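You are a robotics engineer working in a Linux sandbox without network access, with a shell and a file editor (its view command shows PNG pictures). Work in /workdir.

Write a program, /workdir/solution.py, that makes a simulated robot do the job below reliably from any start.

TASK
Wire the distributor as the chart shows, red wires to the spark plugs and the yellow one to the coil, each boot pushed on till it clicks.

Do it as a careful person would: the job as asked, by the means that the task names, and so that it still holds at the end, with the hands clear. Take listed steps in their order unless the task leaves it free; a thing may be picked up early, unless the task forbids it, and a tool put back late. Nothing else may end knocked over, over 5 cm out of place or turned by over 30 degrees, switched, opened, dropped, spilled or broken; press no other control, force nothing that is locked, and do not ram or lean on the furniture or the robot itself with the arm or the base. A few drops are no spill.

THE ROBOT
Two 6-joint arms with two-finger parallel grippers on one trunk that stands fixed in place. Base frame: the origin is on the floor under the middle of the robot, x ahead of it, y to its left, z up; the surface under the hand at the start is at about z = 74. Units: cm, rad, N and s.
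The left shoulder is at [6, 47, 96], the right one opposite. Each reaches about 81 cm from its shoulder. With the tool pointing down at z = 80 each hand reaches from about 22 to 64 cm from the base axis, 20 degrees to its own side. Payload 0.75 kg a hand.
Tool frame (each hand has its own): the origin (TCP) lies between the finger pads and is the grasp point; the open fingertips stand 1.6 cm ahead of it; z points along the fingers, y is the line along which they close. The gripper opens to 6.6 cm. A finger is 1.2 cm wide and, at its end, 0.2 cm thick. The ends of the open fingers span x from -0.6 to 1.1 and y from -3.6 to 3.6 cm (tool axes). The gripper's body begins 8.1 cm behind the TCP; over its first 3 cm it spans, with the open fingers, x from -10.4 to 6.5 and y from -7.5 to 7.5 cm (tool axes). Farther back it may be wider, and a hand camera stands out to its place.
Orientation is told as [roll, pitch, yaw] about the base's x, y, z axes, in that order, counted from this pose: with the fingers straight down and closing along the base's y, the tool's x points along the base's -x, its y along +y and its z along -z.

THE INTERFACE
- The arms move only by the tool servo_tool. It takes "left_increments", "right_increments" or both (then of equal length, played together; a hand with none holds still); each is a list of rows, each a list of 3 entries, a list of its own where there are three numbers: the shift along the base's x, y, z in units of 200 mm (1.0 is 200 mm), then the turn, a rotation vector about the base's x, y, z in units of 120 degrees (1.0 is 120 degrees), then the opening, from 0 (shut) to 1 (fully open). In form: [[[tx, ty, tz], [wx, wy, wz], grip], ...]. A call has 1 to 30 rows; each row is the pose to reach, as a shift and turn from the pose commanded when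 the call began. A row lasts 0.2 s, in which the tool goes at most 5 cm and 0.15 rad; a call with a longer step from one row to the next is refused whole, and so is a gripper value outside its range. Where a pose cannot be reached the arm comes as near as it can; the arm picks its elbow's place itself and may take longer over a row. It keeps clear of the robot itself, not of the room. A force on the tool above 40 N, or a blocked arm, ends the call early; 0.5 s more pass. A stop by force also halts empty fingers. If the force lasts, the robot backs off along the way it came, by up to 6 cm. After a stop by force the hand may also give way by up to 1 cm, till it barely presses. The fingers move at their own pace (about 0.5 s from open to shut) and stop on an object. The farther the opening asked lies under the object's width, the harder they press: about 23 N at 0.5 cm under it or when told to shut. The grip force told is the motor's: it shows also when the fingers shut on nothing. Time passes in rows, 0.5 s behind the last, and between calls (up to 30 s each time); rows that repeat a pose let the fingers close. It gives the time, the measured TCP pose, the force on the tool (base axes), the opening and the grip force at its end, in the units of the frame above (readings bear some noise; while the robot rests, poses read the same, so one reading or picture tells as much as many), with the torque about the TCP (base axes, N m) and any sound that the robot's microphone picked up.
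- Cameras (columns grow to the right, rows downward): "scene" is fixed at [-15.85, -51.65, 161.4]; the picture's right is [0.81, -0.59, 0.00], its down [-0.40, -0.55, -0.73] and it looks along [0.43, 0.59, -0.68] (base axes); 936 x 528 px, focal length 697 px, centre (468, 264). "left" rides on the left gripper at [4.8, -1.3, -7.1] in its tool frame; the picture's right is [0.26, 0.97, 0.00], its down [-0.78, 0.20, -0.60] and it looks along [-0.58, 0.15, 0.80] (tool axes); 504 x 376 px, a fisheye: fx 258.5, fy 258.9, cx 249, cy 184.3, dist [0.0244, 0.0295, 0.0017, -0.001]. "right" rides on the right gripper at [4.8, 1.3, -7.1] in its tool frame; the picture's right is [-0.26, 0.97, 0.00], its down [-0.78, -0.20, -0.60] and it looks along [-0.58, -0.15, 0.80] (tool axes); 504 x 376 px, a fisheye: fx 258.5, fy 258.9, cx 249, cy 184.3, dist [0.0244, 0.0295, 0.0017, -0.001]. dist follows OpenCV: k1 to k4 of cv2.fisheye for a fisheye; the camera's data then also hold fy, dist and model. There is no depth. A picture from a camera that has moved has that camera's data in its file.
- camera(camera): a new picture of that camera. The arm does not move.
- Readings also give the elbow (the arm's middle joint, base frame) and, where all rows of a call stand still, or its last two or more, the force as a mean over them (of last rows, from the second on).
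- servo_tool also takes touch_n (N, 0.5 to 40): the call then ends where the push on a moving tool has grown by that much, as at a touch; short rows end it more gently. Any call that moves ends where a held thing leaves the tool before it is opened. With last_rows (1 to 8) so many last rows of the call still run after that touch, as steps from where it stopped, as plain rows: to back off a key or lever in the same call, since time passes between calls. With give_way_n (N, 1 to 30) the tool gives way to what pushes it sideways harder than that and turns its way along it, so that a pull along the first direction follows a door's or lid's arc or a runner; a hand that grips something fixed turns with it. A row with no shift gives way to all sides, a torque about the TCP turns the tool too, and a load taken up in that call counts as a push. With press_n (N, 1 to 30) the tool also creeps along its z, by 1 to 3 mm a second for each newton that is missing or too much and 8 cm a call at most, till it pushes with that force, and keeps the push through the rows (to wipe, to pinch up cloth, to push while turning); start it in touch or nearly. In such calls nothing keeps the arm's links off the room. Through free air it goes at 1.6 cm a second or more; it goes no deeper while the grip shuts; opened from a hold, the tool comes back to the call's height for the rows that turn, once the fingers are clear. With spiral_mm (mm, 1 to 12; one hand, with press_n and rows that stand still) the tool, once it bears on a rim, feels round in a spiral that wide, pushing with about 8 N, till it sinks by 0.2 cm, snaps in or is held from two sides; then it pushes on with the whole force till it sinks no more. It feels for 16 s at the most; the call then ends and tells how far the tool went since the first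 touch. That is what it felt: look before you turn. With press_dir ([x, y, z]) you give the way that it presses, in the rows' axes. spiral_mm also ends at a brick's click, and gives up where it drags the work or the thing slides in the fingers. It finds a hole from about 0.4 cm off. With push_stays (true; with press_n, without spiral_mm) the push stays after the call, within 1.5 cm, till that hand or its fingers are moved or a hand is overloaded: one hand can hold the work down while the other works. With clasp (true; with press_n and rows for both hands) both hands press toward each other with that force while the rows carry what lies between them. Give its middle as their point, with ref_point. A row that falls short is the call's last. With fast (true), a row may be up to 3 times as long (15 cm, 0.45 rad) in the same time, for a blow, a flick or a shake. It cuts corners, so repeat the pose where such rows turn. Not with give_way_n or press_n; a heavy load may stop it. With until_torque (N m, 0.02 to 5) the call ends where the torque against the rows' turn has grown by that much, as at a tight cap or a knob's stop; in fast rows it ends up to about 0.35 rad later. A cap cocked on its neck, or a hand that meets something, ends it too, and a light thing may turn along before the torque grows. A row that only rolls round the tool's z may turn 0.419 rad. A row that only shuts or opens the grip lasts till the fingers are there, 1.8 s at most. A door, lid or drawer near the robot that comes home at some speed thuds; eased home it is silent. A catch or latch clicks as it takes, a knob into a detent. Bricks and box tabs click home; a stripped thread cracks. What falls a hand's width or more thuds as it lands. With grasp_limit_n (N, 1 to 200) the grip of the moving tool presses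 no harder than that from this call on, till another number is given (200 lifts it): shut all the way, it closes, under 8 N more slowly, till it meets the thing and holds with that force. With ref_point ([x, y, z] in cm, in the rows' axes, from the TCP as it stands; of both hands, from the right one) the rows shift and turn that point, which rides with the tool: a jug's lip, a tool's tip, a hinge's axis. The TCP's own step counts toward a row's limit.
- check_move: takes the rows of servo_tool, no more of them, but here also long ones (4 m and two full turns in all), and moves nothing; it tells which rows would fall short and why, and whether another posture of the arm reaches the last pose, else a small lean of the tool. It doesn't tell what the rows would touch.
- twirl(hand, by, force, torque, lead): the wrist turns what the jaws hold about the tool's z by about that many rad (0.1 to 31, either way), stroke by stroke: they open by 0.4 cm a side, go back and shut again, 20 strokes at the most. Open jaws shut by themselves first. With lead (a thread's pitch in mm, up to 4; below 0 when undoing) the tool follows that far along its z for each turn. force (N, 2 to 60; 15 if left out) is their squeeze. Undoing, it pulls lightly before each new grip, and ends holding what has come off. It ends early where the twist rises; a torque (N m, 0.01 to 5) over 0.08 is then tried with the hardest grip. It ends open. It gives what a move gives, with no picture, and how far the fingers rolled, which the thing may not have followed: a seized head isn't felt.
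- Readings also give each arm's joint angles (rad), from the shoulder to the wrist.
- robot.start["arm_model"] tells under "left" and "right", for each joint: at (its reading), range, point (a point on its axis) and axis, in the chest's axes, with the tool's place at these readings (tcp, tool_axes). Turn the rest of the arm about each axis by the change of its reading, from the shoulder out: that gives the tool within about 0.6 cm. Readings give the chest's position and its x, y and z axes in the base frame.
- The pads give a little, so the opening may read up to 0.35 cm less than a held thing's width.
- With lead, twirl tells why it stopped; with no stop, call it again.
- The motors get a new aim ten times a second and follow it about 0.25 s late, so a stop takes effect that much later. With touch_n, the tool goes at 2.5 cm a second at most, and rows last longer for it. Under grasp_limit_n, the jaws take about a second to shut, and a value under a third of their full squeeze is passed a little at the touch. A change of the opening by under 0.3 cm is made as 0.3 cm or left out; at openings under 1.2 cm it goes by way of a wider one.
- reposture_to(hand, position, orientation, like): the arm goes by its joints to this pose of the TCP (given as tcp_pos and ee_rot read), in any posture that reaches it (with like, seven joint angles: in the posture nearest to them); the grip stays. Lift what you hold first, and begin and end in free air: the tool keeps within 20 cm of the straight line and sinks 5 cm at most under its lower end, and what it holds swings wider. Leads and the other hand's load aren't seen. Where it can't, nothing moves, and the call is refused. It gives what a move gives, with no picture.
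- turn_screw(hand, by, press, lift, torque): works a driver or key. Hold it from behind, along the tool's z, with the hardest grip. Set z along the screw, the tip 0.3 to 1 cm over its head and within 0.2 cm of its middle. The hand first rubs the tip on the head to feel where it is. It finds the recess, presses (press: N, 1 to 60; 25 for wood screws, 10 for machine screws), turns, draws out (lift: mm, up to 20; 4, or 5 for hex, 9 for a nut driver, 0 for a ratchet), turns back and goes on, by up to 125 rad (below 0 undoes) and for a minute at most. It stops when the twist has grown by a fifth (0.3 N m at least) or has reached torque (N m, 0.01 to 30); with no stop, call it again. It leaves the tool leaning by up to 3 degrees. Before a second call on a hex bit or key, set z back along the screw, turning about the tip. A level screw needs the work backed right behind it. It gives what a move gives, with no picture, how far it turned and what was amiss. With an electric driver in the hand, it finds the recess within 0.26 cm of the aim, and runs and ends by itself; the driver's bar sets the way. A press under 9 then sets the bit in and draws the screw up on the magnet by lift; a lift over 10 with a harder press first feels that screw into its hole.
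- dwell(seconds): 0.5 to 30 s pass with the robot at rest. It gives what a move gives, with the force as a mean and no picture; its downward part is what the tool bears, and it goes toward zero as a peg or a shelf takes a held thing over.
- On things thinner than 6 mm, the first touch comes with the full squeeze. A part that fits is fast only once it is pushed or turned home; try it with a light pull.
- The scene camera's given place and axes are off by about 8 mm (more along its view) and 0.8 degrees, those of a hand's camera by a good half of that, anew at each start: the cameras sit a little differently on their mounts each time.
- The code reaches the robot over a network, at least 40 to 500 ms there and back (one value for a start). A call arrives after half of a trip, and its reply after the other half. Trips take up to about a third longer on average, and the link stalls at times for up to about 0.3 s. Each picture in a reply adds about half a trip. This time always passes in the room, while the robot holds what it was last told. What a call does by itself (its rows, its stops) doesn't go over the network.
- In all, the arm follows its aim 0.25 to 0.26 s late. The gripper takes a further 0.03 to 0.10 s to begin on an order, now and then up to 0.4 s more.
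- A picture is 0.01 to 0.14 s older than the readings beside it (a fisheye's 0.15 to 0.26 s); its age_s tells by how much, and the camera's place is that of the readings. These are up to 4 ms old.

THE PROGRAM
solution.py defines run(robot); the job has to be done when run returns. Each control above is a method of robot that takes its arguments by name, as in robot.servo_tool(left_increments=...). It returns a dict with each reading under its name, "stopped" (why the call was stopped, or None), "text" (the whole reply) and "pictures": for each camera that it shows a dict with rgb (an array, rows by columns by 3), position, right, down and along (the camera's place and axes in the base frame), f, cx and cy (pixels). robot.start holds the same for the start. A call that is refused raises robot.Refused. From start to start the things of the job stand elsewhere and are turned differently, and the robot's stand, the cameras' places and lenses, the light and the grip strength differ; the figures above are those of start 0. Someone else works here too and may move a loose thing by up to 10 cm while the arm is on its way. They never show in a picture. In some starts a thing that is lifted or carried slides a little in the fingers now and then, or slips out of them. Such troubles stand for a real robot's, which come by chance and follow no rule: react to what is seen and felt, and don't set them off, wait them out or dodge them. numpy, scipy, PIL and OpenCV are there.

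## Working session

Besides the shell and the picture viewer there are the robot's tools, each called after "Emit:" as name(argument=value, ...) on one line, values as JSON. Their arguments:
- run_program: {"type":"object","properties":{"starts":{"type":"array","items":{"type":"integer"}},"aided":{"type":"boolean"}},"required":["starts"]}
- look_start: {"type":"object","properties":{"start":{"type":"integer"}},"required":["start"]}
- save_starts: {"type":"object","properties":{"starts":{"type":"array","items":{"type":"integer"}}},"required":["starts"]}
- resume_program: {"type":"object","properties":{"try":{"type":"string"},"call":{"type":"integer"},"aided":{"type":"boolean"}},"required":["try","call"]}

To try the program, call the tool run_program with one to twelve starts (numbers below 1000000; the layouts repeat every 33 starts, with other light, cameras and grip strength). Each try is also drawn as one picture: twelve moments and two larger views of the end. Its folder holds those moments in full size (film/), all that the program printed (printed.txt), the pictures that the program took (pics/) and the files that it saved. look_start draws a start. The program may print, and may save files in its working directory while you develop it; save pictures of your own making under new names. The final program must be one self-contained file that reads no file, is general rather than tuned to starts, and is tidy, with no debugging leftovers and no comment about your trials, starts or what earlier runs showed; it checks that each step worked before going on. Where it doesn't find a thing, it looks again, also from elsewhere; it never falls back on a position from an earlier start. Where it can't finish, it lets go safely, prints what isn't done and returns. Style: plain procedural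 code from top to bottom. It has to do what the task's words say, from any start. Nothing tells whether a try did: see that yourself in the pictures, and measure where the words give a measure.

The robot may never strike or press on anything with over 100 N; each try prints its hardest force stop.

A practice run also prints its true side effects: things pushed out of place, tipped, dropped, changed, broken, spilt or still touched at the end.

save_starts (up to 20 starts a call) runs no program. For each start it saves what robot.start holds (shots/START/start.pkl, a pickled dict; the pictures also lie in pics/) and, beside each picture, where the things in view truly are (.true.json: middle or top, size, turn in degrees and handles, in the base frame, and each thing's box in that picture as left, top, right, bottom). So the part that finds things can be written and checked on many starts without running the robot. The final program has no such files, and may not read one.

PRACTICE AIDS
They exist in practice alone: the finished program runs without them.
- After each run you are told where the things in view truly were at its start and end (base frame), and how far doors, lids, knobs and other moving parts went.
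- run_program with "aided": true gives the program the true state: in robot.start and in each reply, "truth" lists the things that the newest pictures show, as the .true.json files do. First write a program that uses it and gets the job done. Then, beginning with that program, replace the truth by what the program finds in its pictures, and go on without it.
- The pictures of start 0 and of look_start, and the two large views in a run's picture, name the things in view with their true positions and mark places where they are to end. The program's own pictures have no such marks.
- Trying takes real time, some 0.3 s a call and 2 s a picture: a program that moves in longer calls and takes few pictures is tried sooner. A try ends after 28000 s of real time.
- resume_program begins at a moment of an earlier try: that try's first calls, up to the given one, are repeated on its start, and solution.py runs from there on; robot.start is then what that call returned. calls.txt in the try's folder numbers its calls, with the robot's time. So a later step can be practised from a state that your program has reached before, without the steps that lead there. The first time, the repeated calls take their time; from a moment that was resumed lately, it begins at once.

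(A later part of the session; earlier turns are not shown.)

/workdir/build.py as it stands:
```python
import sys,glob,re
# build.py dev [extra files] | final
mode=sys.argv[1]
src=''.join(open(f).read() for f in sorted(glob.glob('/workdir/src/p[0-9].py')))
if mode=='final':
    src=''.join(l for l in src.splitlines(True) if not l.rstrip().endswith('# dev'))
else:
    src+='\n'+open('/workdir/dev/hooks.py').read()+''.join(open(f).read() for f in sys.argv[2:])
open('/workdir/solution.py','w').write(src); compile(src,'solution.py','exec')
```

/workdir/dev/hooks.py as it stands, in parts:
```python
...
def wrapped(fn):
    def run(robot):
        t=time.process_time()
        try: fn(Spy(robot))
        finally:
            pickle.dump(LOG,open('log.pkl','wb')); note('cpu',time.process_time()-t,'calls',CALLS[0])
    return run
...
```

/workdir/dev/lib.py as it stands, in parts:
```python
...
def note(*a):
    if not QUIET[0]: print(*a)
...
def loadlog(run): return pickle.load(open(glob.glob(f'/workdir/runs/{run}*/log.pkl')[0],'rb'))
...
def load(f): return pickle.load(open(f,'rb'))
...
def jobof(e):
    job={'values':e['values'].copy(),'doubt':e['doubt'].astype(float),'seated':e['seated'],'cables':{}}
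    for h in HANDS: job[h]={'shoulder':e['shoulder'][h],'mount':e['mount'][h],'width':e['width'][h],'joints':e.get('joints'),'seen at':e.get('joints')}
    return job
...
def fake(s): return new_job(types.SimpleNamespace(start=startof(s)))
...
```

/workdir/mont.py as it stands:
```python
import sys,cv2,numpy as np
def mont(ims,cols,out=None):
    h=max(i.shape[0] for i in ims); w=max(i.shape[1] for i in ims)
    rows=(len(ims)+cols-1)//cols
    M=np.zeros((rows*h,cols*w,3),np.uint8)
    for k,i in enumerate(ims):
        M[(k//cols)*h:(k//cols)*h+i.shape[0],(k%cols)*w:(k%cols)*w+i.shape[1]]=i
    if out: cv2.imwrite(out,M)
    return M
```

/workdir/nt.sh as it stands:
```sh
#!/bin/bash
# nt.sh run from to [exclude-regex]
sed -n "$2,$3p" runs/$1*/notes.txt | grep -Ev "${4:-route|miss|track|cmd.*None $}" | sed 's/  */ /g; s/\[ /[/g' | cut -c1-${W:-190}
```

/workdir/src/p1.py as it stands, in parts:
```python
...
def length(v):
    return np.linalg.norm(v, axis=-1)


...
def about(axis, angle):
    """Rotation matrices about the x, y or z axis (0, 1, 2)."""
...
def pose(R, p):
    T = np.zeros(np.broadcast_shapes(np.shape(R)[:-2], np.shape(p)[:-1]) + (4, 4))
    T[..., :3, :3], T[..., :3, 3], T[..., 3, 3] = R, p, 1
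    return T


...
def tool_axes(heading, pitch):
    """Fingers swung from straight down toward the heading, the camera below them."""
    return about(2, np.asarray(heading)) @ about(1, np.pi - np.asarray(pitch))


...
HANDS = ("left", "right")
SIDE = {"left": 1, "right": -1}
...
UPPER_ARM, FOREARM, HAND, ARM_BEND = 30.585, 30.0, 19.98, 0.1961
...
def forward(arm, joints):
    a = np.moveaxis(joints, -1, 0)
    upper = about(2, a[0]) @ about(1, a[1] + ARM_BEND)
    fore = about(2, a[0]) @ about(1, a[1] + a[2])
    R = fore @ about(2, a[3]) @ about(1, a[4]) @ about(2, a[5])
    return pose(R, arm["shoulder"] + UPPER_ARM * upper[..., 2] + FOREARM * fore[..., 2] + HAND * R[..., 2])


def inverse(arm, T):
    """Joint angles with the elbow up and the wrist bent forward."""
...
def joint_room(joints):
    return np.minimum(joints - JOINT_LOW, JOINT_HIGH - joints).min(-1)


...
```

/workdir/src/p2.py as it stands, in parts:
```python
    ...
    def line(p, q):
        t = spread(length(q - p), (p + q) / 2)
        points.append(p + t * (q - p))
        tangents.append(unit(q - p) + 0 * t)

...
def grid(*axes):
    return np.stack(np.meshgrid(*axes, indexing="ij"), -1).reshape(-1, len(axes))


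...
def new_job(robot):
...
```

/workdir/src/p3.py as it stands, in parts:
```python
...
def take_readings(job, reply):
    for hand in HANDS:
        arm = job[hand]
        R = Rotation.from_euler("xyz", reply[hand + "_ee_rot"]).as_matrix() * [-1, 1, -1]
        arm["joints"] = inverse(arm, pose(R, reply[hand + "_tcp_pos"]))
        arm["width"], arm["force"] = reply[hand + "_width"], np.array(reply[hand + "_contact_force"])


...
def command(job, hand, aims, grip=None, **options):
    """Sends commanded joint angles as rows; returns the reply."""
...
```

View /workdir/runs/013_start2/film/11_703s.png

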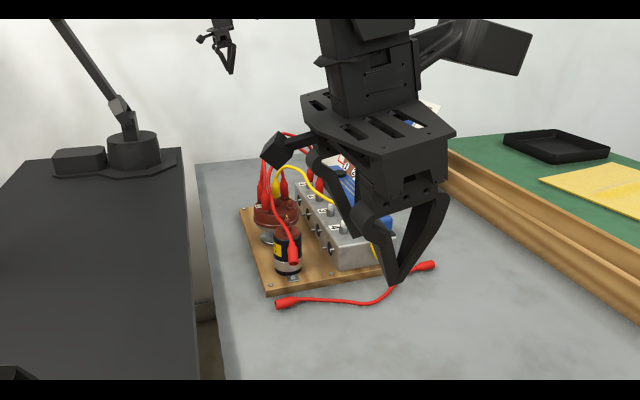

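```bash
cd /workdir && W=170 ./nt.sh 013 540 722 'route|track|cmd.*None $'
```

```text
=== step {'colour': 'red', 'post': 'tower 2', 'other': 'plug 2', 'hand': 'left'} call 219
 miss [0.06 -0.02 -0.43] mrad [5. 19. -1. -7. -0. 6.] moved [-219. 212. 188. -50. 23. -211.] at [-0.25 -0.22 2.11 0.05 1.45 -0.22]
 option [27.14 32.39 75.03 0.92 0.11 -0.38] doubt 2.3 bow [10.91 6.95 -0.55] TRUE [27.1, 32.7, 74.9] y-77 t90
 plan left [27.14 32.39 75.03 0.92 0.11 -0.38] cost 21.3 slant 63 depth 1.0 roll 80 gap 0.01
 option [28.04 42. 74.93 0.95 0.07 -0.3 ] doubt 3.2 bow [12.01 4.86 -0.55] TRUE [28.0, 42.4, 74.9] y-87 t90
 plan left [28.04 42. 74.93 0.95 0.07 -0.3 ] cost 18.8 slant 63 depth 1.0 roll 80 gap 0.02
 option [56.67 39.13 74.44 -0.97 -0.24 -0.01] doubt 2.9 bow [-13.02 1.37 -0.55] TRUE [56.1, 39.5, 74.9] y-77 t90
 plan left [56.67 39.13 74.44 -0.97 -0.24 -0.01] cost 41.4 slant 63 depth 1.0 roll 280 gap 0.03
 option [58.43 43.5 74.35 -1. -0.04 -0.03] doubt 3.4 bow [-12.56 3.76 -0.55] TRUE [57.8, 43.8, 74.9] y-87 t90
 plan left [58.43 43.5 74.35 -1. -0.04 -0.03] cost 43.0 slant 63 depth 1.0 roll 280 gap 0.04
 plan left [28.04 42. 74.93 0.95 0.07 -0.3 ] cost 18.8 slant 63 depth 1.0 roll 80 gap 0.02
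 off [-0.04 0.26 -0.07 -3.7 1.03 21.23]
 miss [-0.09 -0.1 -0.53] mrad [1. 26. -10. -7. 4. 6.] moved [45. 554. 9. -4. -298. 1.] at [-0.2 0.35 2.12 0.04 1.16 -0.21]
 again [27.99 42.04 75.24 0.98 0.06 -0.08] surprise 1.7 fit 0.99 lying 2.0 TRUE [28.0, 42.4, 74.9] y-87 t90
 off [-0. -0.02 0. 0.13 0.23 5.57]
 miss [0.25 -0.15 -0. ] mrad [1. 15. -24. -8. 27. 12.] moved [-11. 76. 122. -4. -222. 7.] at [-0.2 0.46 2.23 0.03 0.94 -0.2 ]
 again [27.99 42.07 75.25 1. 0.05 -0. ] surprise 0.6 fit 0.88 lying 6.0 TRUE [28.0, 42.4, 74.9] y-87 t90
 off [0.01 -0.02 -0. 0.19 0.22 0.09]
 held mouth [1.62 -0.03 1.24] axis [-0.87 0.04 -0.48] fit 0.91 world [28.21 41.4 75.35 1. 0.09 0.02] TRUE [28.3, 41.6, 75.1] y-85 t90
 seat tower 2 spin 90 cost 1.0 [-1.36 0.55 1.66 1.26 1.25 -2.1 ]
 miss [-1.22 -0.27 -1.11] mrad [-23. 11. 7. -25. -7. -21.] moved [-1148. 76. -545. 1264. 297. -1908.] at [-1.36 0.55 1.66 1.26 1.25 -2.1 ]
 held mouth [1.63 0. 1.2 ] axis [-0.89 0.02 -0.46] fit 0.86 world [32.75 6.88 90.09 0.06 -0.01 1. ] TRUE [32.7, 7.1, 90.0] y-85 t4
 over [-1.4 -0.27 3.12] lean [0.06 -0.01]
 miss [-0.02 0.22 -0.77] mrad [2. 10. 7. -5. -7. -2.] moved [18. 10. 9. 66. 4. -47.] at [-1.37 0.57 1.68 1.3 1.25 -2.16]
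 held mouth [1.62 0. 1.21] axis [-0.88 0.02 -0.47] fit 0.89 world [33.99 7.34 89.63 0. -0.01 1. ] TRUE [34.0, 7.6, 89.5] y-85 t1
 over [-0.06 0.27 2.65] lean [0. -0.01]
 miss [0.08 0.18 -0.46] mrad [1. 11. 1. 4. 5. -9.] moved [0. 7. -4. 5. -8. -17.] at [-1.37 0.59 1.68 1.3 1.23 -2.18]
 held mouth [1.6 0.02 1.25] axis [-0.87 0.02 -0.48] fit 0.88 world [34.09 7.31 88.96 -0.02 -0.01 1. ] TRUE [34.1, 7.6, 88.8] y-84 t1
 over [0.12 0.23 1.96] lean [-0.02 -0.01]
 miss [-0.01 0.05 -0.52] mrad [0. 10. 2. 1. -3. -2.] moved [0. -14. -2. -5. 5. 15.] at [-1.36 0.58 1.68 1.3 1.24 -2.18]
 held mouth [1.61 0.01 1.2 ] axis [-0.88 0.02 -0.48] fit 0.77 world [34.03 7.36 89.12 -0.01 -0.02 1. ] TRUE [34.1, 7.6, 89.0] y-84 t1
 over [0.06 0.28 2.12] lean [-0.02 -0.02]
 miss [-0.06 -0.17 0.06] mrad [-2. 1. -4. 0. -0. -1.] moved [3. -15. -0. -13. -20. 4.] at [-1.36 0.58 1.68 1.29 1.22 -2.17]
 held mouth [1.62 0.01 1.19] axis [-0.88 0.01 -0.48] fit 0.77 world [33.96 6.97 89.44 0. 0. 1. ] TRUE [34.0, 7.3, 89.3] y-85 t2
 over [-0.06 -0.19 2.46] lean [-0. 0.]
 miss [-0.1 0.06 -0.09] mrad [-1. -2. 5. -1. -3. -1.] moved [2. -2. 5. -0. -1. -1.] at [-1.36 0.58 1.68 1.29 1.22 -2.18]
 held mouth [1.62 -0. 1.18] axis [-0.88 0.02 -0.48] fit 0.77 world [33.95 7.17 89.31 0.01 0.01 1. ] TRUE [34.0, 7.5, 89.2] y-85 t2
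 over [-0.12 0.04 2.31] lean [0.01 0. ]
 miss [0.16 0.04 0.18] mrad [4. -3. -4. -3. 1. 4.] moved [-0. 31. -3. 16. -1. -28.] at [-1.36 0.61 1.69 1.3 1.22 -2.21]
 held mouth [1.65 0. 1.18] axis [-0.89 0.02 -0.45] fit 0.86 world [34.21 7.16 88.33 0.03 0.01 1. ] TRUE [34.2, 7.5, 88.2] y-85 t2
 over [0.13 0.04 1.33] lean [0.03 0.01]
 miss [0.02 0. 0.68] mrad [-2. -12. 7. 15. 8. -9.] moved [-11. 31. 3. 32. 13. -39.] at [-1.37 0.64 1.69 1.33 1.23 -2.24]
 push [-0.07 0. -0.35] TRUE [34.1, 7.4, 87.6] y-86 t5
 push [-0.09 0.02 -0.47] TRUE [34.1, 7.4, 87.5] y-87 t5
 push [-0.09 -0.01 -0.58] TRUE [34.1, 7.4, 87.4] y-87 t5
 push [-0.09 -0.01 -0.62] TRUE [34.1, 7.4, 87.3] y-87 t5
 push [-0.07 -0. -0.66] TRUE [34.1, 7.4, 87.3] y-87 t5
 TEXT 250 left joints allow a turn about the tool's z of: [2.618, -0.698] | heard: snap
 cmd left 1 t 463.3 F [-1.6 2.3 20.6] w 1.66 None snap
 push [-0.12 -0.02 -1. ] TRUE [34.0, 7.4, 87.0] y-87 t6
 held mouth [1.75 0.04 1.05] axis [-0.92 -0.02 -0.4 ] fit 0.89 world [33.92 7.05 87. 0.04 -0.04 1. ] TRUE [34.0, 7.4, 87.0] y-87 t5
 miss [0.12 0.3 -0.8 ] mrad [5. 14. 3. -7. -3. 3.] moved [-122. -56. -6. -91. 106. 28.] at [-1.49 0.59 1.69 1.27 1.34 -2.23]
=== step {'colour': 'red', 'post': 'plug 2', 'other': 'tower 2', 'hand': 'left'} call 256
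 miss [-0.01 0.12 0.01] mrad [-0. -1. 0. 4. 5. -4.] moved [649. -1013. 653. -962. -297. 1310.] at [-0.84 -0.41 2.35 0.3 1.04 -0.92]
 option [27.11 32.47 75.01 0.97 0.23 -0.05] doubt 11.8 bow [11.21 6.66 -0.55] TRUE [27.1, 32.8, 74.9] y-77 t90
 option [48.67 27.15 82.34 -0.23 -0.5 0.83] doubt 0.1 bow [-14.79 -20.04 4.62] TRUE [48.0, 27.6, 82.7] y10 t34
 plan left [48.67 27.15 82.34 -0.23 -0.5 0.83] cost 4.1 slant 47 depth 0.7 roll 310 gap 0.18
 option [59.63 35.89 72.06 -0.98 0.08 -0.21] doubt 70.3 bow [-12.7 4.42 -0.55] TRUE [55.8, 35.7, 74.9] y-92 t90
 plan left [48.67 27.15 82.34 -0.23 -0.5 0.83] cost 4.1 slant 47 depth 0.7 roll 310 gap 0.18
 off [0.17 -0.29 1.49 -18.83 -4.14 18.63]
 miss [0.07 -0.06 -0.04] mrad [1. 4. -5. -5. 3. 5.] moved [476. 634. -349. -552. -514. 2373.] at [-0.36 0.23 2. -0.25 0.53 1.45]
 again [47.98 27.3 82.86 -0.27 -0.47 0.83] surprise 0.7 fit 0.96 lying 2553.6 TRUE [48.0, 27.6, 82.7] y10 t34
 off [-0.06 -0.03 -0. -0.04 -0.5 5.06]
 miss [-0.01 -0.05 0.01] mrad [0. 1. -4. 2. 8. 2.] moved [-25. 128. 29. -207. -206. 189.] at [-0.39 0.36 2.02 -0.46 0.33 1.64]
 again [47.98 27.29 82.81 -0.28 -0.45 0.84] surprise 0.3 fit 0.92 lying 5056.5 TRUE [48.0, 27.6, 82.7] y10 t34
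 off [-0.02 -0.02 -0.02 0.12 -0. 0.04]
 held mouth [1.38 0.04 1.67] axis [-0.73 0. -0.69] fit 0.90 world [48.04 27.25 82.78 -0.27 -0.47 0.84] TRUE [48.1, 27.6, 82.7] y10 t34
 seat plug 2 spin 230 cost 1.6 [-0.48 0.46 1.71 -0.98 0.74 1.69]
 miss [0.04 0.21 -0.16] mrad [1. -2. 8. 0. -11. 8.] moved [-86. 94. -300. -519. 407. 35.] at [-0.48 0.46 1.71 -0.97 0.74 1.68]
 held mouth [1.36 0.03 1.7 ] axis [-0.73 -0. -0.68] fit 0.89 world [47.72 13.77 89.61 -0.01 -0.01 1. ] TRUE [47.7, 14.1, 89.5] y14 t2
 over [0.03 0.21 4.05] lean [-0.01 -0.01]
 miss [0.14 0.19 0.12] mrad [6. -1. 1. -6. 4. 14.] moved [1. 39. 4. -53. -6. 60.] at [-0.47 0.49 1.72 -1.03 0.73 1.75]
 held mouth [1.39 0. 1.66] axis [-0.76 0.01 -0.65] fit 0.80 world [47.84 13.71 88.06 0.02 -0.04 1. ] TRUE [47.8, 14.1, 88.0] y14 t1
 over [0.12 0.22 2.54] lean [0.02 -0.04]
 miss [0.11 0.13 -0.13] mrad [4. 4. -3. 2. 4. 1.] moved [4. 2. 29. -96. -7. 98.] at [-0.46 0.49 1.75 -1.13 0.72 1.86]
 held mouth [1.36 0.02 1.7 ] axis [-0.73 0. -0.69] fit 0.83 world [47.78 13.74 87.79 -0.02 0.04 1. ] TRUE [47.8, 14.1, 87.7] y14 t2
 over [0.13 0.07 2.29] lean [-0.02 0.05]
 miss [0.04 0.08 -0.2 ] mrad [-0. 1. 5. -5. -10. 0.] moved [-16. -5. -28. 107. -5. -119.] at [-0.47 0.49 1.72 -1.02 0.72 1.74]
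 held mouth [1.38 0.01 1.67] axis [-0.74 0.01 -0.67] fit 0.83 world [47.74 13.64 87.75 0.01 -0.02 1. ] TRUE [47.8, 14.0, 87.7] y15 t2
 over [0.02 0.12 2.21] lean [0.01 -0.02]
 miss [0.26 0.09 0.09] mrad [3. 1. -6. 5. -0. -5.] moved [5. 24. 13. -71. -3. 89.] at [-0.47 0.52 1.74 -1.09 0.71 1.83]
 held mouth [1.4 0.03 1.66] axis [-0.75 0. -0.66] fit 0.88 world [47.95 13.66 86.78 -0. -0.02 1. ] TRUE [48.0, 14.0, 86.7] y14 t1
 over [0.28 0.15 1.25] lean [-0. -0.02]
 miss [0.03 0.02 -0.16] mrad [0. 4. -2. 2. 0. 1.] moved [-0. -27. -7. 37. 14. -48.] at [-0.47 0.49 1.73 -1.05 0.72 1.78]
 held mouth [1.35 0.02 1.72] axis [-0.73 0. -0.69] fit 0.87 world [48. 13.69 87.97 -0.01 0.01 1. ] TRUE [48.0, 14.0, 87.9] y14 t1
 over [0.29 0.09 2.43] lean [-0.01 0.01]
 miss [0.15 -0.09 0.26] mrad [2. 0. -8. -3. 8. 2.] moved [-7. -3. -3. 29. 0. -36.] at [-0.47 0.49 1.72 -1.02 0.72 1.74]
 held mouth [1.36 0.01 1.7 ] axis [-0.73 0. -0.68] fit 0.87 world [47.86 13.5 88.24 0. -0. 1. ] TRUE [47.9, 13.8, 88.2] y14 t1
 over [0.17 -0.08 2.7 ] lean [0. 0.]
 miss [-0.08 -0.06 0.11] mrad [-2. -3. 0. 3. 1. -3.] moved [-1. -0. 12. -9. -9. 12.] at [-0.47 0.49 1.73 -1.03 0.72 1.76]
 held mouth [1.39 -0.01 1.66] axis [-0.75 0.01 -0.66] fit 0.81 world [47.63 13.5 88.04 0.01 -0.03 1. ] TRUE [47.6, 13.9, 88.0] y14 t1
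 over [-0.12 -0.03 2.51] lean [0.01 -0.03]
 miss [0.11 0.02 0.17] mrad [1. -3. -1. 1. -1. -4.] moved [8. 28. 24. -99. -14. 115.] at [-0.47 0.52 1.75 -1.13 0.71 1.87]
 held mouth [1.38 0.03 1.68] axis [-0.74 -0. -0.67] fit 0.90 world [47.83 13.62 86.91 -0.02 0.01 1. ] TRUE [47.8, 14.0, 86.8] y15 t1
 over [0.15 0.02 1.36] lean [-0.02 0.01]
 miss [0.04 0.08 0.57] mrad [3. -13. 5. -5. 4. 6.] moved [-3. 21. -9. 16. 0. -15.] at [-0.47 0.54 1.74 -1.11 0.71 1.85]
 push [-0.02 -0.03 -0.24] TRUE [47.7, 14.0, 86.2] y14 t1
 push [-0.01 -0.02 -0.43] TRUE [47.7, 14.0, 86.0] y15 t1
 push [-0.01 -0.03 -0.51] TRUE [47.7, 14.0, 85.9] y14 t1
 TEXT 288 left joints allow a turn about the tool's z of: [1.222, -4.887] | heard: snap
 cmd left 1 t 517.0 F [-5.6 5.9 13.7] w 1.69 None snap
 push [-0.04 -0.01 -0.93] TRUE [47.7, 14.0, 85.5] y15 t2
 held mouth [1.36 0.01 1.7 ] axis [-0.73 0.01 -0.68] fit 0.89 world [47.72 13.63 85.57 0.01 0.01 1. ] TRUE [47.7, 14.0, 85.5] y15 t2
 miss [-0.23 -0.15 -0.65] mrad [-5. 14. -1. 2. 0. -5.] moved [90. -144. 86. 84. 86. -37.] at [-0.38 0.4 1.83 -1.03 0.8 1.82]
 miss [-0.02 0.09 0.01] mrad [-2. 1. -1. 8. 3. -8.] moved [359. -832. 104. 1122. 635. -1821.] at [-0.03 -0.42 1.93 0.09 1.43 -0.01]
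=== step {'colour': 'red', 'post': 'tower 1', 'other': 'plug 1', 'hand': 'left'} call 295
```

```bash
cd /workdir && cat > dev/x_fric.py <<'EOF'

def run(robot):
    job = new_job(robot); rng = np.random.default_rng(1); data = []
    for hand in HANDS:
        arm = job[hand]; s = SIDE[hand]
        rest = pose(tool_axes(0, 0.2), [33, 47 * s, 108])
        r = robot.reposture_to(hand=hand, position=list(rest[:3, 3]), orientation=list(Rotation.from_matrix(rest[:3, :3] * [-1, 1, -1]).as_euler("xyz")))
        take_readings(job, r); note(r['text'])
        arm["lag"] = arm["joints"] - inverse(arm, rest); note('lag0', 1e3 * arm['lag'])
    for hand in HANDS:
        arm = job[hand]; s = SIDE[hand]
        def go(aims, kind):
            q0, a0 = arm["joints"].copy(), arm["joints"] - arm["lag"]
            for f in range(0, len(aims), 30):
                r = command(job, hand, aims[f:f + 30])
            data.append(dict(hand=hand, kind=kind, q0=q0, a0=a0, aims=np.array(aims), q=arm["joints"].copy(), F=arm["force"], stopped=r["stopped"], text='reach' in r['text']))
        for k in range(9):
            while True:
                T = pose(tool_axes(rng.uniform(-1.5, 1.5), rng.uniform(0.5, 1.0)) @ about(2, rng.uniform(-1, 1)), [rng.uniform(26, 52), s * rng.uniform(2, 45), rng.uniform(97, 104)])
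                q = inverse(arm, T)
                if joint_room(q) > 0.2 and q[2] > 0.8 and q[4] > 0.4: break
            a0 = arm["joints"] - arm["lag"]
            n = int(np.abs(q - a0).max() / 0.06) + 4
            t = np.sin(np.linspace(0, 1, n + 1)[1:, None] * np.pi / 2)
            go(list(a0 + t * (q - a0)) + [q, q], 'big')
            for m in range(9):
                a0 = arm["joints"] - arm["lag"]
                if m % 3 == 0: d = rng.choice([-1, 1], 6) * rng.uniform(0.01, 0.06, 6)
                else: d = np.sign(d) * rng.uniform(0.001, 0.008, 6)
                n = 4 if m % 3 == 0 else 2
                go(list(a0 + np.linspace(0, 1, n + 1)[1:, None] * d) + [a0 + d], 'mid' if m % 3 == 0 else 'small')
        a0 = arm["joints"] - arm["lag"]; q = inverse(arm, pose(tool_axes(0, 0.2), [33, 47 * s, 108]))
        n = int(np.abs(q - a0).max() / 0.06) + 4
        go(list(a0 + np.linspace(0, 1, n + 1)[1:, None] * (q - a0)) + [q, q], 'big')
    pickle.dump(data, open('fric.pkl', 'wb'))
run = wrapped(run)
EOF
python build.py dev dev/x_fric.py
```

```text
(no output)
```

Emit:
run_program(starts=[2,5,7])

```text
start 2: the program ran to its end; ended at 407 s after 193 calls; force stops 0; side effects: none; picture: runs/014_start2/film.png
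truly, at the start (base frame, cm): red plug wire middle [40.3, 31.5, 74.4]; red boot middle [25.7, 27.6, 74.9], turned -84.0 degrees; red boot middle [55.4, 30.9, 74.9], turned -83.0 degrees; red plug wire middle [41.1, 38.5, 74.4]; red boot middle [27.1, 32.7, 74.9], turned -77.0 degrees; red boot middle [56.1, 39.5, 74.9], turned -77.0 degrees; red plug wire middle [42.7, 45.5, 74.4]; red boot middle [28.0, 42.4, 74.9], turned -87.0 degrees; red boot middle [57.8, 43.8, 74.9], turned -87.0 degrees; red plug wire middle [48.6, -12.5, 74.4]; red boot middle [33.5, -11.3, 74.9], turned -85.0 degrees; red boot middle [63.2, -8.7, 74.9], turned -85.0 degrees; yellow coil wire middle [40.6, -23.2, 74.4]; yellow boot middle [26.7, -17.2, 74.9], turned -104.0 degrees; yellow boot middle [55.6, -24.4, 74.9], turned -104.0 degrees; wiring chart middle [74.0, 40.3, 87.3], turned -84.0 degrees
truly, at the end (base frame, cm): red plug wire middle [40.3, 31.5, 74.4]; red boot middle [25.7, 27.6, 74.9], turned -84.0 degrees; red boot middle [55.4, 30.9, 74.9], turned -83.0 degrees; red plug wire middle [41.1, 38.5, 74.4]; red boot middle [27.1, 32.7, 74.9], turned -77.0 degrees; red boot middle [56.1, 39.5, 74.9], turned -77.0 degrees; red plug wire middle [42.7, 45.5, 74.4]; red boot middle [28.0, 42.4, 74.9], turned -87.0 degrees; red boot middle [57.8, 43.8, 74.9], turned -87.0 degrees; red plug wire middle [48.6, -12.5, 74.4]; red boot middle [33.5, -11.3, 74.9], turned -85.0 degrees; yellow coil wire middle [40.6, -23.2, 74.4]; yellow boot middle [26.7, -17.2, 74.9], turned -104.0 degrees; yellow boot middle [55.6, -24.4, 74.9], turned -104.0 degrees

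start 5: the program ran to its end; ended at 460 s after 193 calls; force stops 0; side effects: none; picture: runs/014_start5/film.png
truly, at the start (base frame, cm): red plug wire middle [36.0, 35.1, 74.4]; red boot middle [20.9, 34.6, 74.9], turned -97.0 degrees; red boot middle [50.5, 30.7, 74.9], turned -98.0 degrees; red plug wire middle [35.8, 42.4, 74.4]; red boot middle [21.1, 39.1, 74.9], turned -86.0 degrees; red boot middle [50.8, 41.0, 74.9], turned -86.0 degrees; red plug wire middle [34.9, 52.1, 74.4]; red boot middle [19.8, 51.3, 74.9], turned -96.0 degrees; red boot middle [49.5, 48.1, 74.9], turned -96.0 degrees; red plug wire middle [36.7, -14.0, 74.4]; red boot middle [21.7, -11.9, 74.9], turned -89.0 degrees; red boot middle [51.5, -11.2, 74.9], turned -89.0 degrees; yellow coil wire middle [40.3, -25.4, 74.4]; yellow boot middle [25.4, -27.9, 74.9], turned -71.0 degrees; yellow boot middle [53.6, -18.4, 74.9], turned -71.0 degrees; wiring chart middle [69.4, 45.0, 87.3], turned -83.0 degrees
truly, at the end (base frame, cm): red plug wire middle [36.0, 35.1, 74.4]; red boot middle [20.9, 34.6, 74.9], turned -97.0 degrees; red boot middle [50.5, 30.7, 74.9], turned -98.0 degrees; red plug wire middle [35.8, 42.4, 74.4]; red boot middle [21.1, 39.1, 74.9], turned -86.0 degrees; red boot middle [50.8, 41.0, 74.9], turned -86.0 degrees; red plug wire middle [34.9, 52.1, 74.4]; red boot middle [19.8, 51.3, 74.9], turned -96.0 degrees; red boot middle [49.5, 48.1, 74.9], turned -96.0 degrees; red plug wire middle [36.7, -14.0, 74.4]; red boot middle [21.7, -11.9, 74.9], turned -89.0 degrees; red boot middle [51.5, -11.2, 74.9], turned -89.0 degrees; yellow coil wire middle [40.3, -25.4, 74.4]; yellow boot middle [25.4, -27.9, 74.9], turned -71.0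 degrees; yellow boot middle [53.6, -18.4, 74.9], turned -71.0 degrees; wiring chart middle [69.4, 45.0, 87.3], turned -83.0 degrees

start 7: the program ran to its end; ended at 454 s after 193 calls; force stops 0; side effects: none; picture: runs/014_start7/film.png
truly, at the start (base frame, cm): red plug wire middle [35.1, 40.8, 74.4]; red boot middle [20.5, 37.0, 74.9], turned -84.0 degrees; red boot middle [50.2, 39.9, 74.9], turned -84.0 degrees; red plug wire middle [35.4, 48.8, 74.4]; red boot middle [20.6, 45.8, 74.9], turned -88.0 degrees; red boot middle [50.4, 47.0, 74.9], turned -88.0 degrees; red plug wire middle [37.0, 57.2, 74.4]; red boot middle [22.2, 54.6, 74.9], turned -89.0 degrees; red boot middle [52.0, 55.1, 74.9], turned -89.0 degrees; red plug wire middle [37.6, -12.0, 74.4]; red boot middle [22.7, -9.7, 74.9], turned -90.0 degrees; red boot middle [52.5, -9.5, 74.9], turned -90.0 degrees; yellow coil wire middle [37.6, -19.5, 74.4]; yellow boot middle [22.5, -18.7, 74.9], turned -84.0 degrees; yellow boot middle [52.1, -15.5, 74.9], turned -84.0 degrees; float middle [40.0, -77.5, 75.4], turned -90.0 degrees
truly, at the end (base frame, cm): red plug wire middle [35.1, 40.8, 74.4]; red boot middle [20.5, 37.0, 74.9], turned -84.0 degrees; red boot middle [50.2, 39.9, 74.9], turned -84.0 degrees; red plug wire middle [35.4, 48.8, 74.4]; red boot middle [20.6, 45.8, 74.9], turned -88.0 degrees; red boot middle [50.4, 47.0, 74.9], turned -88.0 degrees; red plug wire middle [37.0, 57.2, 74.4]; red boot middle [22.2, 54.6, 74.9], turned -89.0 degrees; red boot middle [52.0, 55.1, 74.9], turned -89.0 degrees; red plug wire middle [37.6, -12.0, 74.4]; red boot middle [22.7, -9.7, 74.9], turned -90.0 degrees; red boot middle [52.5, -9.5, 74.9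], turned -90.0 degrees; yellow coil wire middle [37.6, -19.5, 74.4]; yellow boot middle [22.5, -18.7, 74.9], turned -84.0 degrees; yellow boot middle [52.1, -15.5, 74.9], turned -84.0 degrees; wiring chart middle [68.4, 51.5, 87.3], turned -88.0 degrees
```

```bash
cd /workdir && grep -E "lag0" runs/014*/notes.txt; sed -n 1,30p runs/014_start2/notes.txt | cut -c1-200 | grep -v "^left_\|^right_" | head -14; cat > dev/f1.py <<'EOF'
from lib import *
import matplotlib; matplotlib.use('Agg'); import matplotlib.pyplot as plt
fig,ax=plt.subplots(3,6,figsize=(18,9))
for r,s in enumerate((2,5,7)):
    D=load(f'/workdir/runs/014_start{s}/fric.pkl')
    job=fake(s)
    for j in range(6):
        for hand,mk in (('left','o'),('right','x')):
            for kind,col in (('big','r'),('mid','g'),('small','b')):
                E=[d for d in D if d['hand']==hand and d['kind']==kind]
                q=np.array([d['q'] for d in E]); lag=np.array([d['q']-d['aims'][-1] for d in E]); mv=np.array([d['q']-d['q0'] for d in E])
                out=length((forward(job[hand],q)@[0,0,-HAND/2,1]-[*job[hand]['shoulder'],0])[:,:2])
                ok=np.abs(mv[:,j])>0.0015
                ax[r,j].scatter((out*np.sign(mv[:,j]))[ok],1e3*lag[ok,j],c=col,marker=mk,s=12)
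        ax[r,j].grid()
plt.tight_layout(); plt.savefig('/workdir/tmp_f.png',dpi=70)
EOF
cd dev && python f1.py
```

```text
runs/014_start2/notes.txt:lag0 [-6.76 21.13  0.01  4.24  1.88 -7.24]
runs/014_start2/notes.txt:lag0 [ 2.92 27.11 -7.09 -0.49  8.99  2.94]
runs/014_start5/notes.txt:lag0 [-3.79 23.16 -3.84  0.67  5.68 -3.82]
runs/014_start5/notes.txt:lag0 [ 4.5  23.35 -0.88  0.89  4.53  6.28]
runs/014_start7/notes.txt:lag0 [ -8.27  25.63  -2.14   1.76   7.52 -10.35]
runs/014_start7/notes.txt:lag0 [-0.16 26.13 -6.42  0.21  7.29 -1.17]
t: 1.3
chest position: [-0.0, -0.01, 96.01]
chest axes: [[1.0, 0.0, 0.0], [0.0, 1.0, 0.0], [0.0, 0.0, 1.0]]
lag0 [-6.76 21.13  0.01  4.24  1.88 -7.24]
t: 3.5Traceback (most recent call last):
  File "/workdir/dev/f1.py", line 2, in <module>
    import matplotlib; matplotlib.use('Agg'); import matplotlib.pyplot as plt
    ^^^^^^^^^^^^^^^^^
ModuleNotFoundError: No module named 'matplotlib'
```

```bash
cd /workdir && cat > dev/plot.py <<'EOF'
import cv2, numpy as np
def panel(series,xl,yl,w=300,h=260,title='',gy=10,gx=None):
    im=np.full((h,w,3),255,np.uint8)
    X=lambda x:(np.asarray(x)-xl[0])/(xl[1]-xl[0])*(w-1); Y=lambda y:(yl[1]-np.asarray(y))/(yl[1]-yl[0])*(h-1)
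    for y in np.arange(np.ceil(yl[0]/gy)*gy,yl[1],gy):
        cv2.line(im,(0,int(Y(y))),(w,int(Y(y))),(120,120,120) if y==0 else (220,220,220)); cv2.putText(im,'%g'%y,(2,int(Y(y))-2),0,.35,(0,0,0))
    if gx:
        for x in np.arange(np.ceil(xl[0]/gx)*gx,xl[1],gx):
            cv2.line(im,(int(X(x)),0),(int(X(x)),h),(220,220,220)); cv2.putText(im,'%g'%x,(int(X(x)),h-3),0,.3,(0,0,0))
    for x,y,c in series:
        for a,b in zip(X(x),Y(y)): cv2.circle(im,(int(a),int(b)),2,c,-1)
    cv2.putText(im,title,(60,12),0,.4,(0,0,0)); cv2.rectangle(im,(0,0),(w-1,h-1),(0,0,0))
    return im
EOF
cat > dev/f1.py <<'EOF'
from lib import *
from plot import *
rows=[]
for r,s in enumerate((2,5,7)):
    D=load(f'/workdir/runs/014_start{s}/fric.pkl'); job=fake(s); row=[]
    for j in range(6):
        S=[]
        for hand in HANDS:
            for kind,col in (('big',(0,0,255)),('mid',(0,170,0)),('small',(255,0,0) if hand=='left' else (255,200,0))):
                E=[d for d in D if d['hand']==hand and d['kind']==kind]
                q=np.array([d['q'] for d in E]); lag=np.array([d['q']-d['aims'][-1] for d in E]); mv=np.array([d['q']-d['q0'] for d in E])
                out=length((forward(job[hand],q)@[0,0,-HAND/2,1]-[*job[hand]['shoulder'],0])[:,:2])
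                ok=np.abs(mv[:,j])>0.0015
                S.append(((out*np.sign(mv[:,j]))[ok],1e3*lag[ok,j],col))
        row.append(panel(S,(-65,65),(-25,55),w=250,title=f's{s} j{j}',gx=20))
    rows.append(np.hstack(row))
cv2.imwrite('/workdir/tmp_f.png',np.vstack(rows))
EOF
cd dev && python f1.py
```

```text
(no output)
```

View /workdir/tmp_f.png

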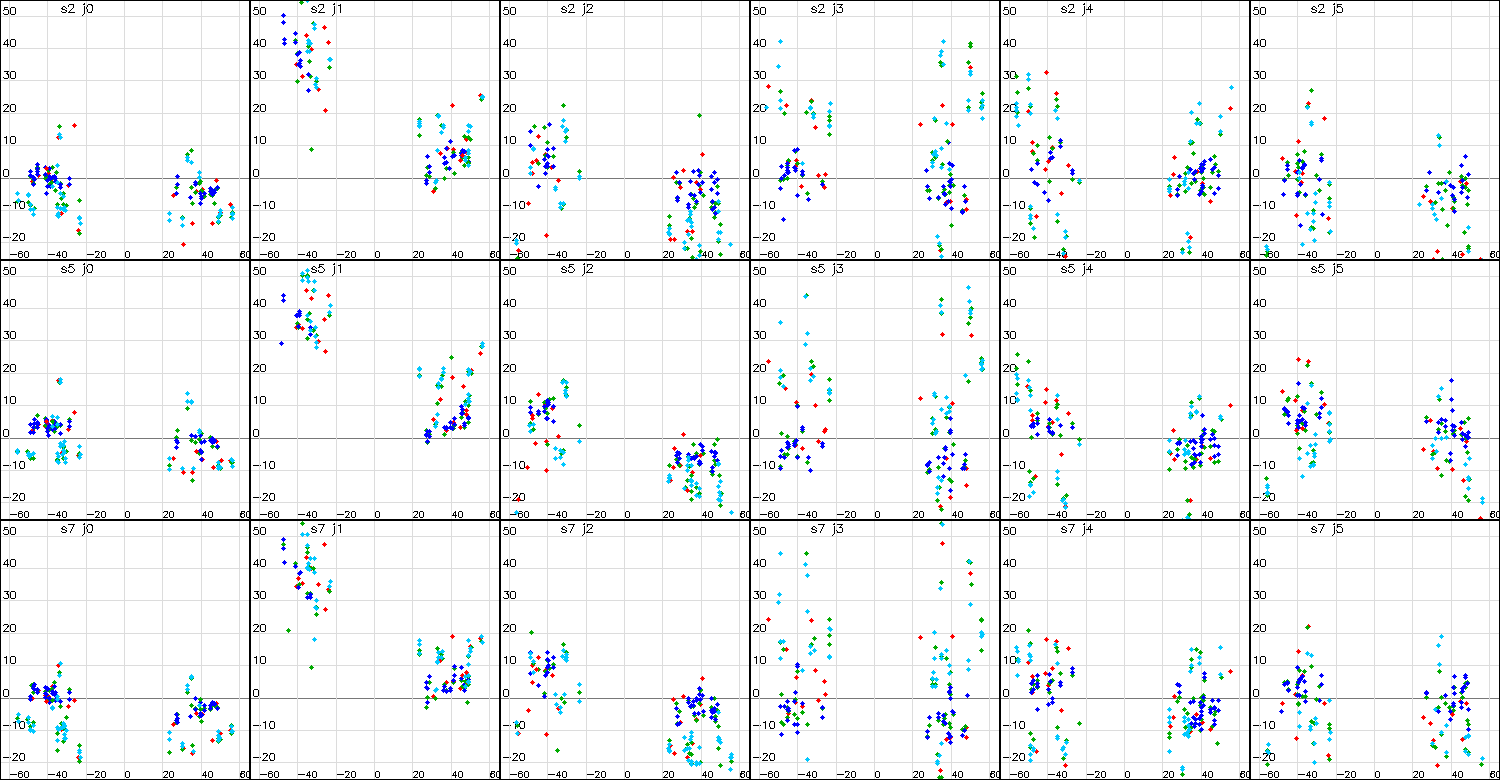

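```bash
cd /workdir && cat > dev/f1.py <<'EOF'
from lib import *
from plot import *
def exact(s):
    D=load(f'/workdir/runs/014_start{s}/fric.pkl'); job=fake(s)
    for hand in HANDS:
        arm=job[hand]; T=pose(tool_axes(0, 0.2), [33, 47 * SIDE[hand], 108])
        for k,d in enumerate([d for d in D if d['hand']==hand]):
            A,B=forward(arm,d['a0']),forward(arm,d['aims'][-1])
            if k==0: print(s,hand,1e3*(d['a0']-inverse(arm,T)))
            d['aim0']=inverse(arm,T)
            T=pose(B[:3,:3]@A[:3,:3].T@T[:3,:3],T[:3,3]+B[:3,3]-A[:3,3]); d['aim']=inverse(arm,T)
            d['out']=length((forward(arm,d['q'])@[0,0,-HAND/2,1]-[*arm['shoulder'],0])[:2])
    return D
if __name__=='__main__':
  rows=[]
  for r,s in enumerate((2,5,7)):
    D=exact(s); row=[]
    for j in range(6):
        S=[]
        for hand in HANDS:
            for kind,col in (('big',(0,0,255)),('mid',(0,170,0)),('small',(255,0,0) if hand=='left' else (255,200,0))):
                E=[d for d in D if d['hand']==hand and d['kind']==kind]
                lag=np.array([d['q']-d['aim'] for d in E]); mv=np.array([d['q']-d['q0'] for d in E]); out=np.array([d['out'] for d in E])
                ok=np.abs(mv[:,j])>0.0015
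                S.append(((out*np.sign(mv[:,j]))[ok],1e3*lag[ok,j],col))
        row.append(panel(S,(-65,65),(-25,55),w=250,title=f's{s} j{j}',gx=20))
    rows.append(np.hstack(row))
  cv2.imwrite('/workdir/tmp_f.png',np.vstack(rows))
EOF
cd dev && python f1.py
```

```text
2 left [ 5.49  0.58  0.64 -1.99  0.76  5.68]
2 right [ -3.78 -20.83  11.93   2.68  -7.1   -4.09]
5 left [ 1.8  -3.06  4.54  0.04 -2.48 -0.2 ]
5 right [ -6.49 -16.77   5.81  -0.7   -3.04  -7.28]
7 left [ 4.46 -1.66  1.55 -0.57 -1.89  3.49]
7 right [  0.7  -18.61  11.38  -1.95  -4.77  -0.03]
```

View /workdir/tmp_f.png

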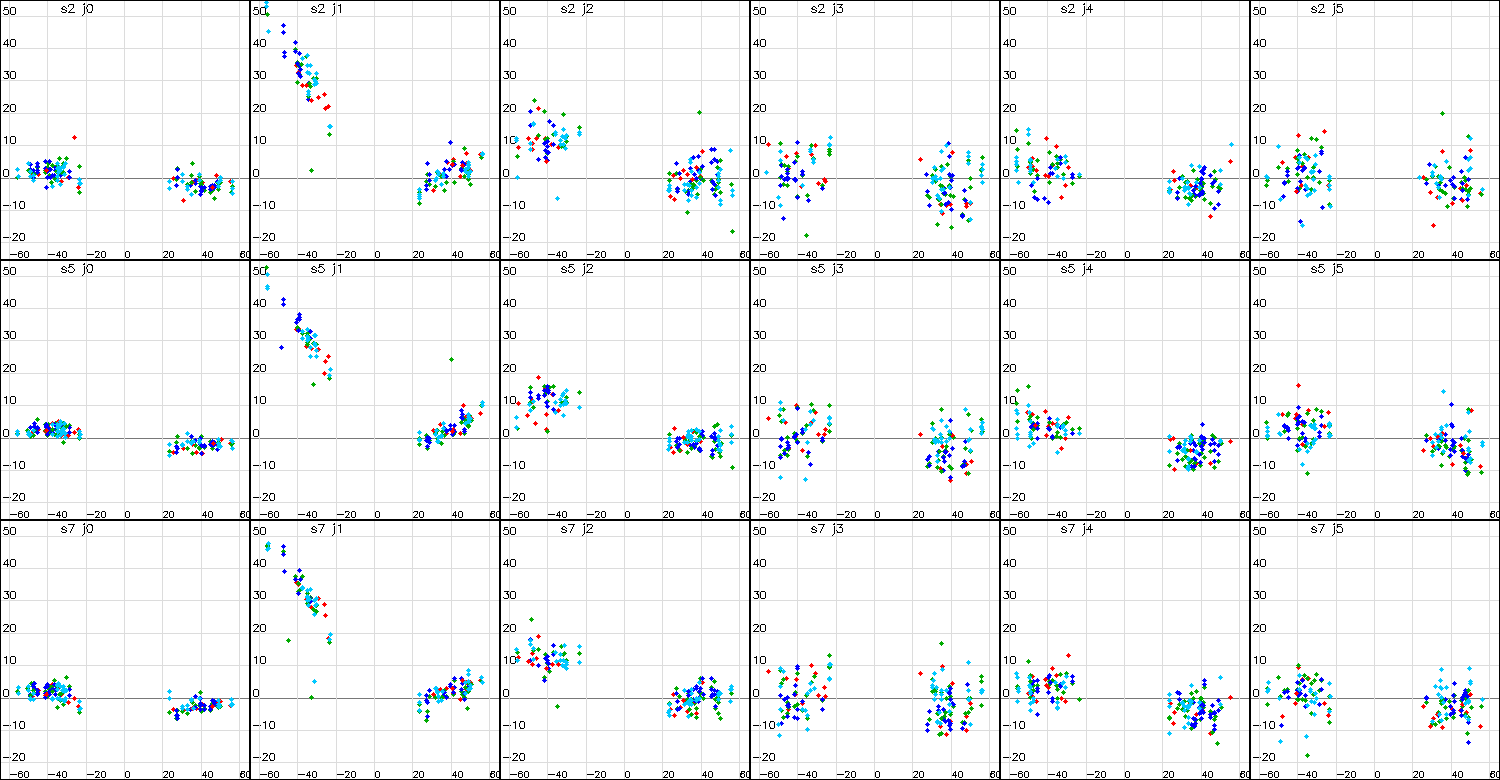

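```bash
cd /workdir && cat > dev/f2.py <<'EOF'
from lib import *
from f1 import exact
D=sum((exact(s) for s in (2,5,7)),[]); job=fake(2)
def lever(arm,q,p):
    return ((forward(arm,q+1e-4*np.eye(6))@[*p,1])[:,2]-(forward(arm,q)@[*p,1])[2])/1e-4
for j in range(6):
    E=[d for d in D if abs(d['q'][j]-d['q0'][j])>0.002 and np.sign(d['q'][j]-d['q0'][j])==np.sign(d['aim'][j]-d['aim0'][j])]
    y=np.array([1e3*(d['q']-d['aim'])[j] for d in E]); sg=np.array([np.sign(d['q'][j]-d['q0'][j]) for d in E])
    L=np.array([[lever(job[d['hand']],d['q'],p)[j] for p in ([0,0,-HAND],[0,0,-10],[1,0,-10])] for d in E])
    el=np.array([-30*np.sin(d['q'][1]+.196) for d in E])
    for name,A in (('const',np.c_[1+0*y,sg]),('hand',np.c_[1+0*y,sg,L[:,1],np.abs(L[:,1])*sg]),('hand0',np.c_[sg,L[:,1],np.abs(L[:,1])*sg]),('all',np.c_[1+0*y,sg,L[:,1],np.abs(L[:,1])*sg,L[:,0],L[:,2]-L[:,1],el,el*sg])):
        w=np.ones(len(y))
        for _ in range(5):
            c=np.linalg.lstsq(A*w[:,None],y*w,rcond=None)[0]; r=y-A@c; w=1/np.sqrt(1+(r/4)**2)
        print(j,name,len(y),'mad %.2f'%(1.48*np.median(np.abs(r))),c)
# reading noise while still
E=[d for d in D if d['kind']=='small']
print(np.percentile(np.abs(1e3*np.array([d['q']-d['q0']-(d['aim']-d['aim0']) for d in E])),[50,80,95],axis=0))
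EOF
cd dev && python f2.py | tail -n +7; grep -m3 -A3 "joint angles" ../runs/014_start2/notes.txt | cut -c1-150; sed -n 1,12p ../runs/014_start2/notes.txt
```

```text
0 const 486 mad 1.68 [-0.05 -2.1 ]
0 hand 486 mad 1.68 [-0.05 -2.1   0.    0.  ]
0 hand0 486 mad 1.70 [-2.09  0.    0.  ]
0 all 486 mad 1.70 [-0.3  -1.86  0.    0.    0.    0.   -0.03  0.03]
1 const 375 mad 3.65 [ 16.81 -14.6 ]
1 hand 375 mad 2.35 [-2.74 -4.76 -0.55 -0.3 ]
1 hand0 375 mad 2.26 [-5.7  -0.48 -0.27]
1 all 375 mad 2.39 [  0.9  -10.22  -0.31  -0.11  -0.11  -0.02  -0.15   0.22]
2 const 461 mad 3.15 [ 5.65 -6.35]
2 hand 461 mad 3.15 [ 5.67 -7.06  0.    0.02]
2 hand0 461 mad 2.99 [-5.78 -0.19 -0.02]
2 all 461 mad 2.92 [ 2.12 -7.27 -0.03  0.03 -0.08 -0.38 -0.03 -0.03]
3 const 432 mad 6.16 [-0.45 -2.28]
3 hand 432 mad 2.90 [-0.02 -0.84 -0.78 -0.28]
3 hand0 432 mad 2.91 [-0.85 -0.78 -0.28]
3 all 432 mad 2.91 [-5.61e-02 -1.03e+00 -7.50e-01 -2.56e-01 -8.55e+08  3.93e-01 -7.94e-03 -5.29e-03]
4 const 460 mad 3.17 [ 0.04 -3.19]
4 hand 460 mad 3.33 [ 0.12 -2.96 -0.39 -0.03]
4 hand0 460 mad 3.36 [-2.95 -0.38 -0.03]
4 all 460 mad 3.24 [ 1.55e-01 -2.71e+00 -4.63e-01 -3.04e-03 -1.29e+09 -6.50e-01  9.60e-03  2.68e-02]
5 const 445 mad 3.91 [-0.15 -2.19]
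5 hand 445 mad 3.91 [-0.15 -2.19  0.    0.  ]
5 hand0 445 mad 3.90 [-2.19  0.    0.  ]
5 all 445 mad 4.02 [ 0.14 -1.83 -0.   -0.    0.    2.25  0.03  0.05]
[[ 1.28  1.98  1.92  2.21  2.32  2.88]
 [ 2.38  3.98  3.8   4.81  4.56  6.34]
 [ 3.8   6.64  6.37  9.96  7.77 10.69]]
left_joint angles: [0.007, -0.401, 0.0, 1.934, -0.005, 1.435, 0.005]
left_elbow: [-0.19, 47.0, 125.91]
right_tcp_pos: [35.0, -5.03, 100.72]
right_ee_rot: [-0.012, 0.007, 0.004]
--
right_joint angles: [0.967, 0.581, 0.0, 0.892, 0.0, 1.682, 0.963]
right_elbow: [18.21, -29.31, 117.8]
chest position: [-0.0, -0.01, 96.01]
chest axes: [[1.0, 0.0, 0.0], [0.0, 1.0, 0.0], [0.0, 0.0, 1.0]]
--
left_joint angles: [0.002, -0.403, 0.0, 1.936, -0.003, 1.435, 0.002]
left_elbow: [-0.29, 47.01, 125.89]
right_tcp_pos: [33.27, -46.93, 107.47]
right_ee_rot: [0.0, -0.171, 0.0]
t: 1.3
left_tcp_pos: [33.21, 46.9, 107.42]
left_ee_rot: [0.003, -0.177, 0.0]
left_contact_force: [8.9, -1.1, 6.4]
left_ft_torque: [0.06, 0.33, 0.03]
left_width: 6.59
left_gripper_force: 0.0
left_joint angles: [0.007, -0.401, 0.0, 1.934, -0.005, 1.435, 0.005]
left_elbow: [-0.19, 47.0, 125.91]
right_tcp_pos: [35.0, -5.03, 100.72]
right_ee_rot: [-0.012, 0.007, 0.004]
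right_contact_force: [4.7, 6.5, 4.5]
```

```bash
cd /workdir && cat > dev/t20.py <<'EOF'
from lib import *
L=loadlog('013')
S=[e for e in L if e['camera']=='scene']
for e in S:
    T=e['truth']['things'] if isinstance(e['truth'],dict) else e['truth']
    print(e['call'],list(e['seated']),[(t['centre'],t['top_z']) for t in T if 'wire' in t['name'] and t['top_z']>76])
ims=[cv2.resize(cv2.imdecode(e['png'],1)[60:460,280:680,::-1],None,fx=1.2,fy=1.2) for e in (S[0],S[2],S[-3],S[-1])]
cv2.imwrite('/workdir/tmp_f.png',np.vstack([np.hstack(ims[:2]),np.hstack(ims[2:])]))
print(S[-1]['values'][:4])
EOF
cd dev && python t20.py
```

```text
102 ['tower 3'] [([30.9, 20.5, 88.4], 92.4)]
168 ['tower 3', 'centre tower'] [([30.9, 20.5, 88.4], 92.4), ([43.9, 1.3, 89.5], 93.7)]
256 ['tower 3', 'centre tower', 'tower 2'] [([35.8, 4.6, 87.8], 92.3), ([40.0, 17.3, 89.8], 92.9), ([43.9, 1.3, 89.5], 93.7)]
294 ['tower 3', 'centre tower', 'tower 2', 'plug 2'] [([35.8, 4.6, 87.9], 92.4), ([39.9, 12.4, 93.6], 97.5), ([43.9, 1.3, 89.5], 93.7)]
361 ['tower 3', 'centre tower', 'tower 2', 'plug 2', 'tower 1'] [([35.8, 4.6, 87.9], 92.5), ([37.4, 23.5, 88.3], 92.4), ([39.9, 12.4, 93.6], 97.5), ([43.9, 1.3, 89.5], 93.7)]
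415 ['tower 3', 'centre tower', 'tower 2', 'plug 2', 'tower 1', 'plug 1'] [([35.8, 4.6, 87.9], 92.5), ([41.1, 17.8, 93.7], 97.4), ([39.9, 12.4, 93.6], 97.5), ([43.9, 1.3, 89.5], 93.7)]
[36.48  9.7  74.05  0.  ]
```

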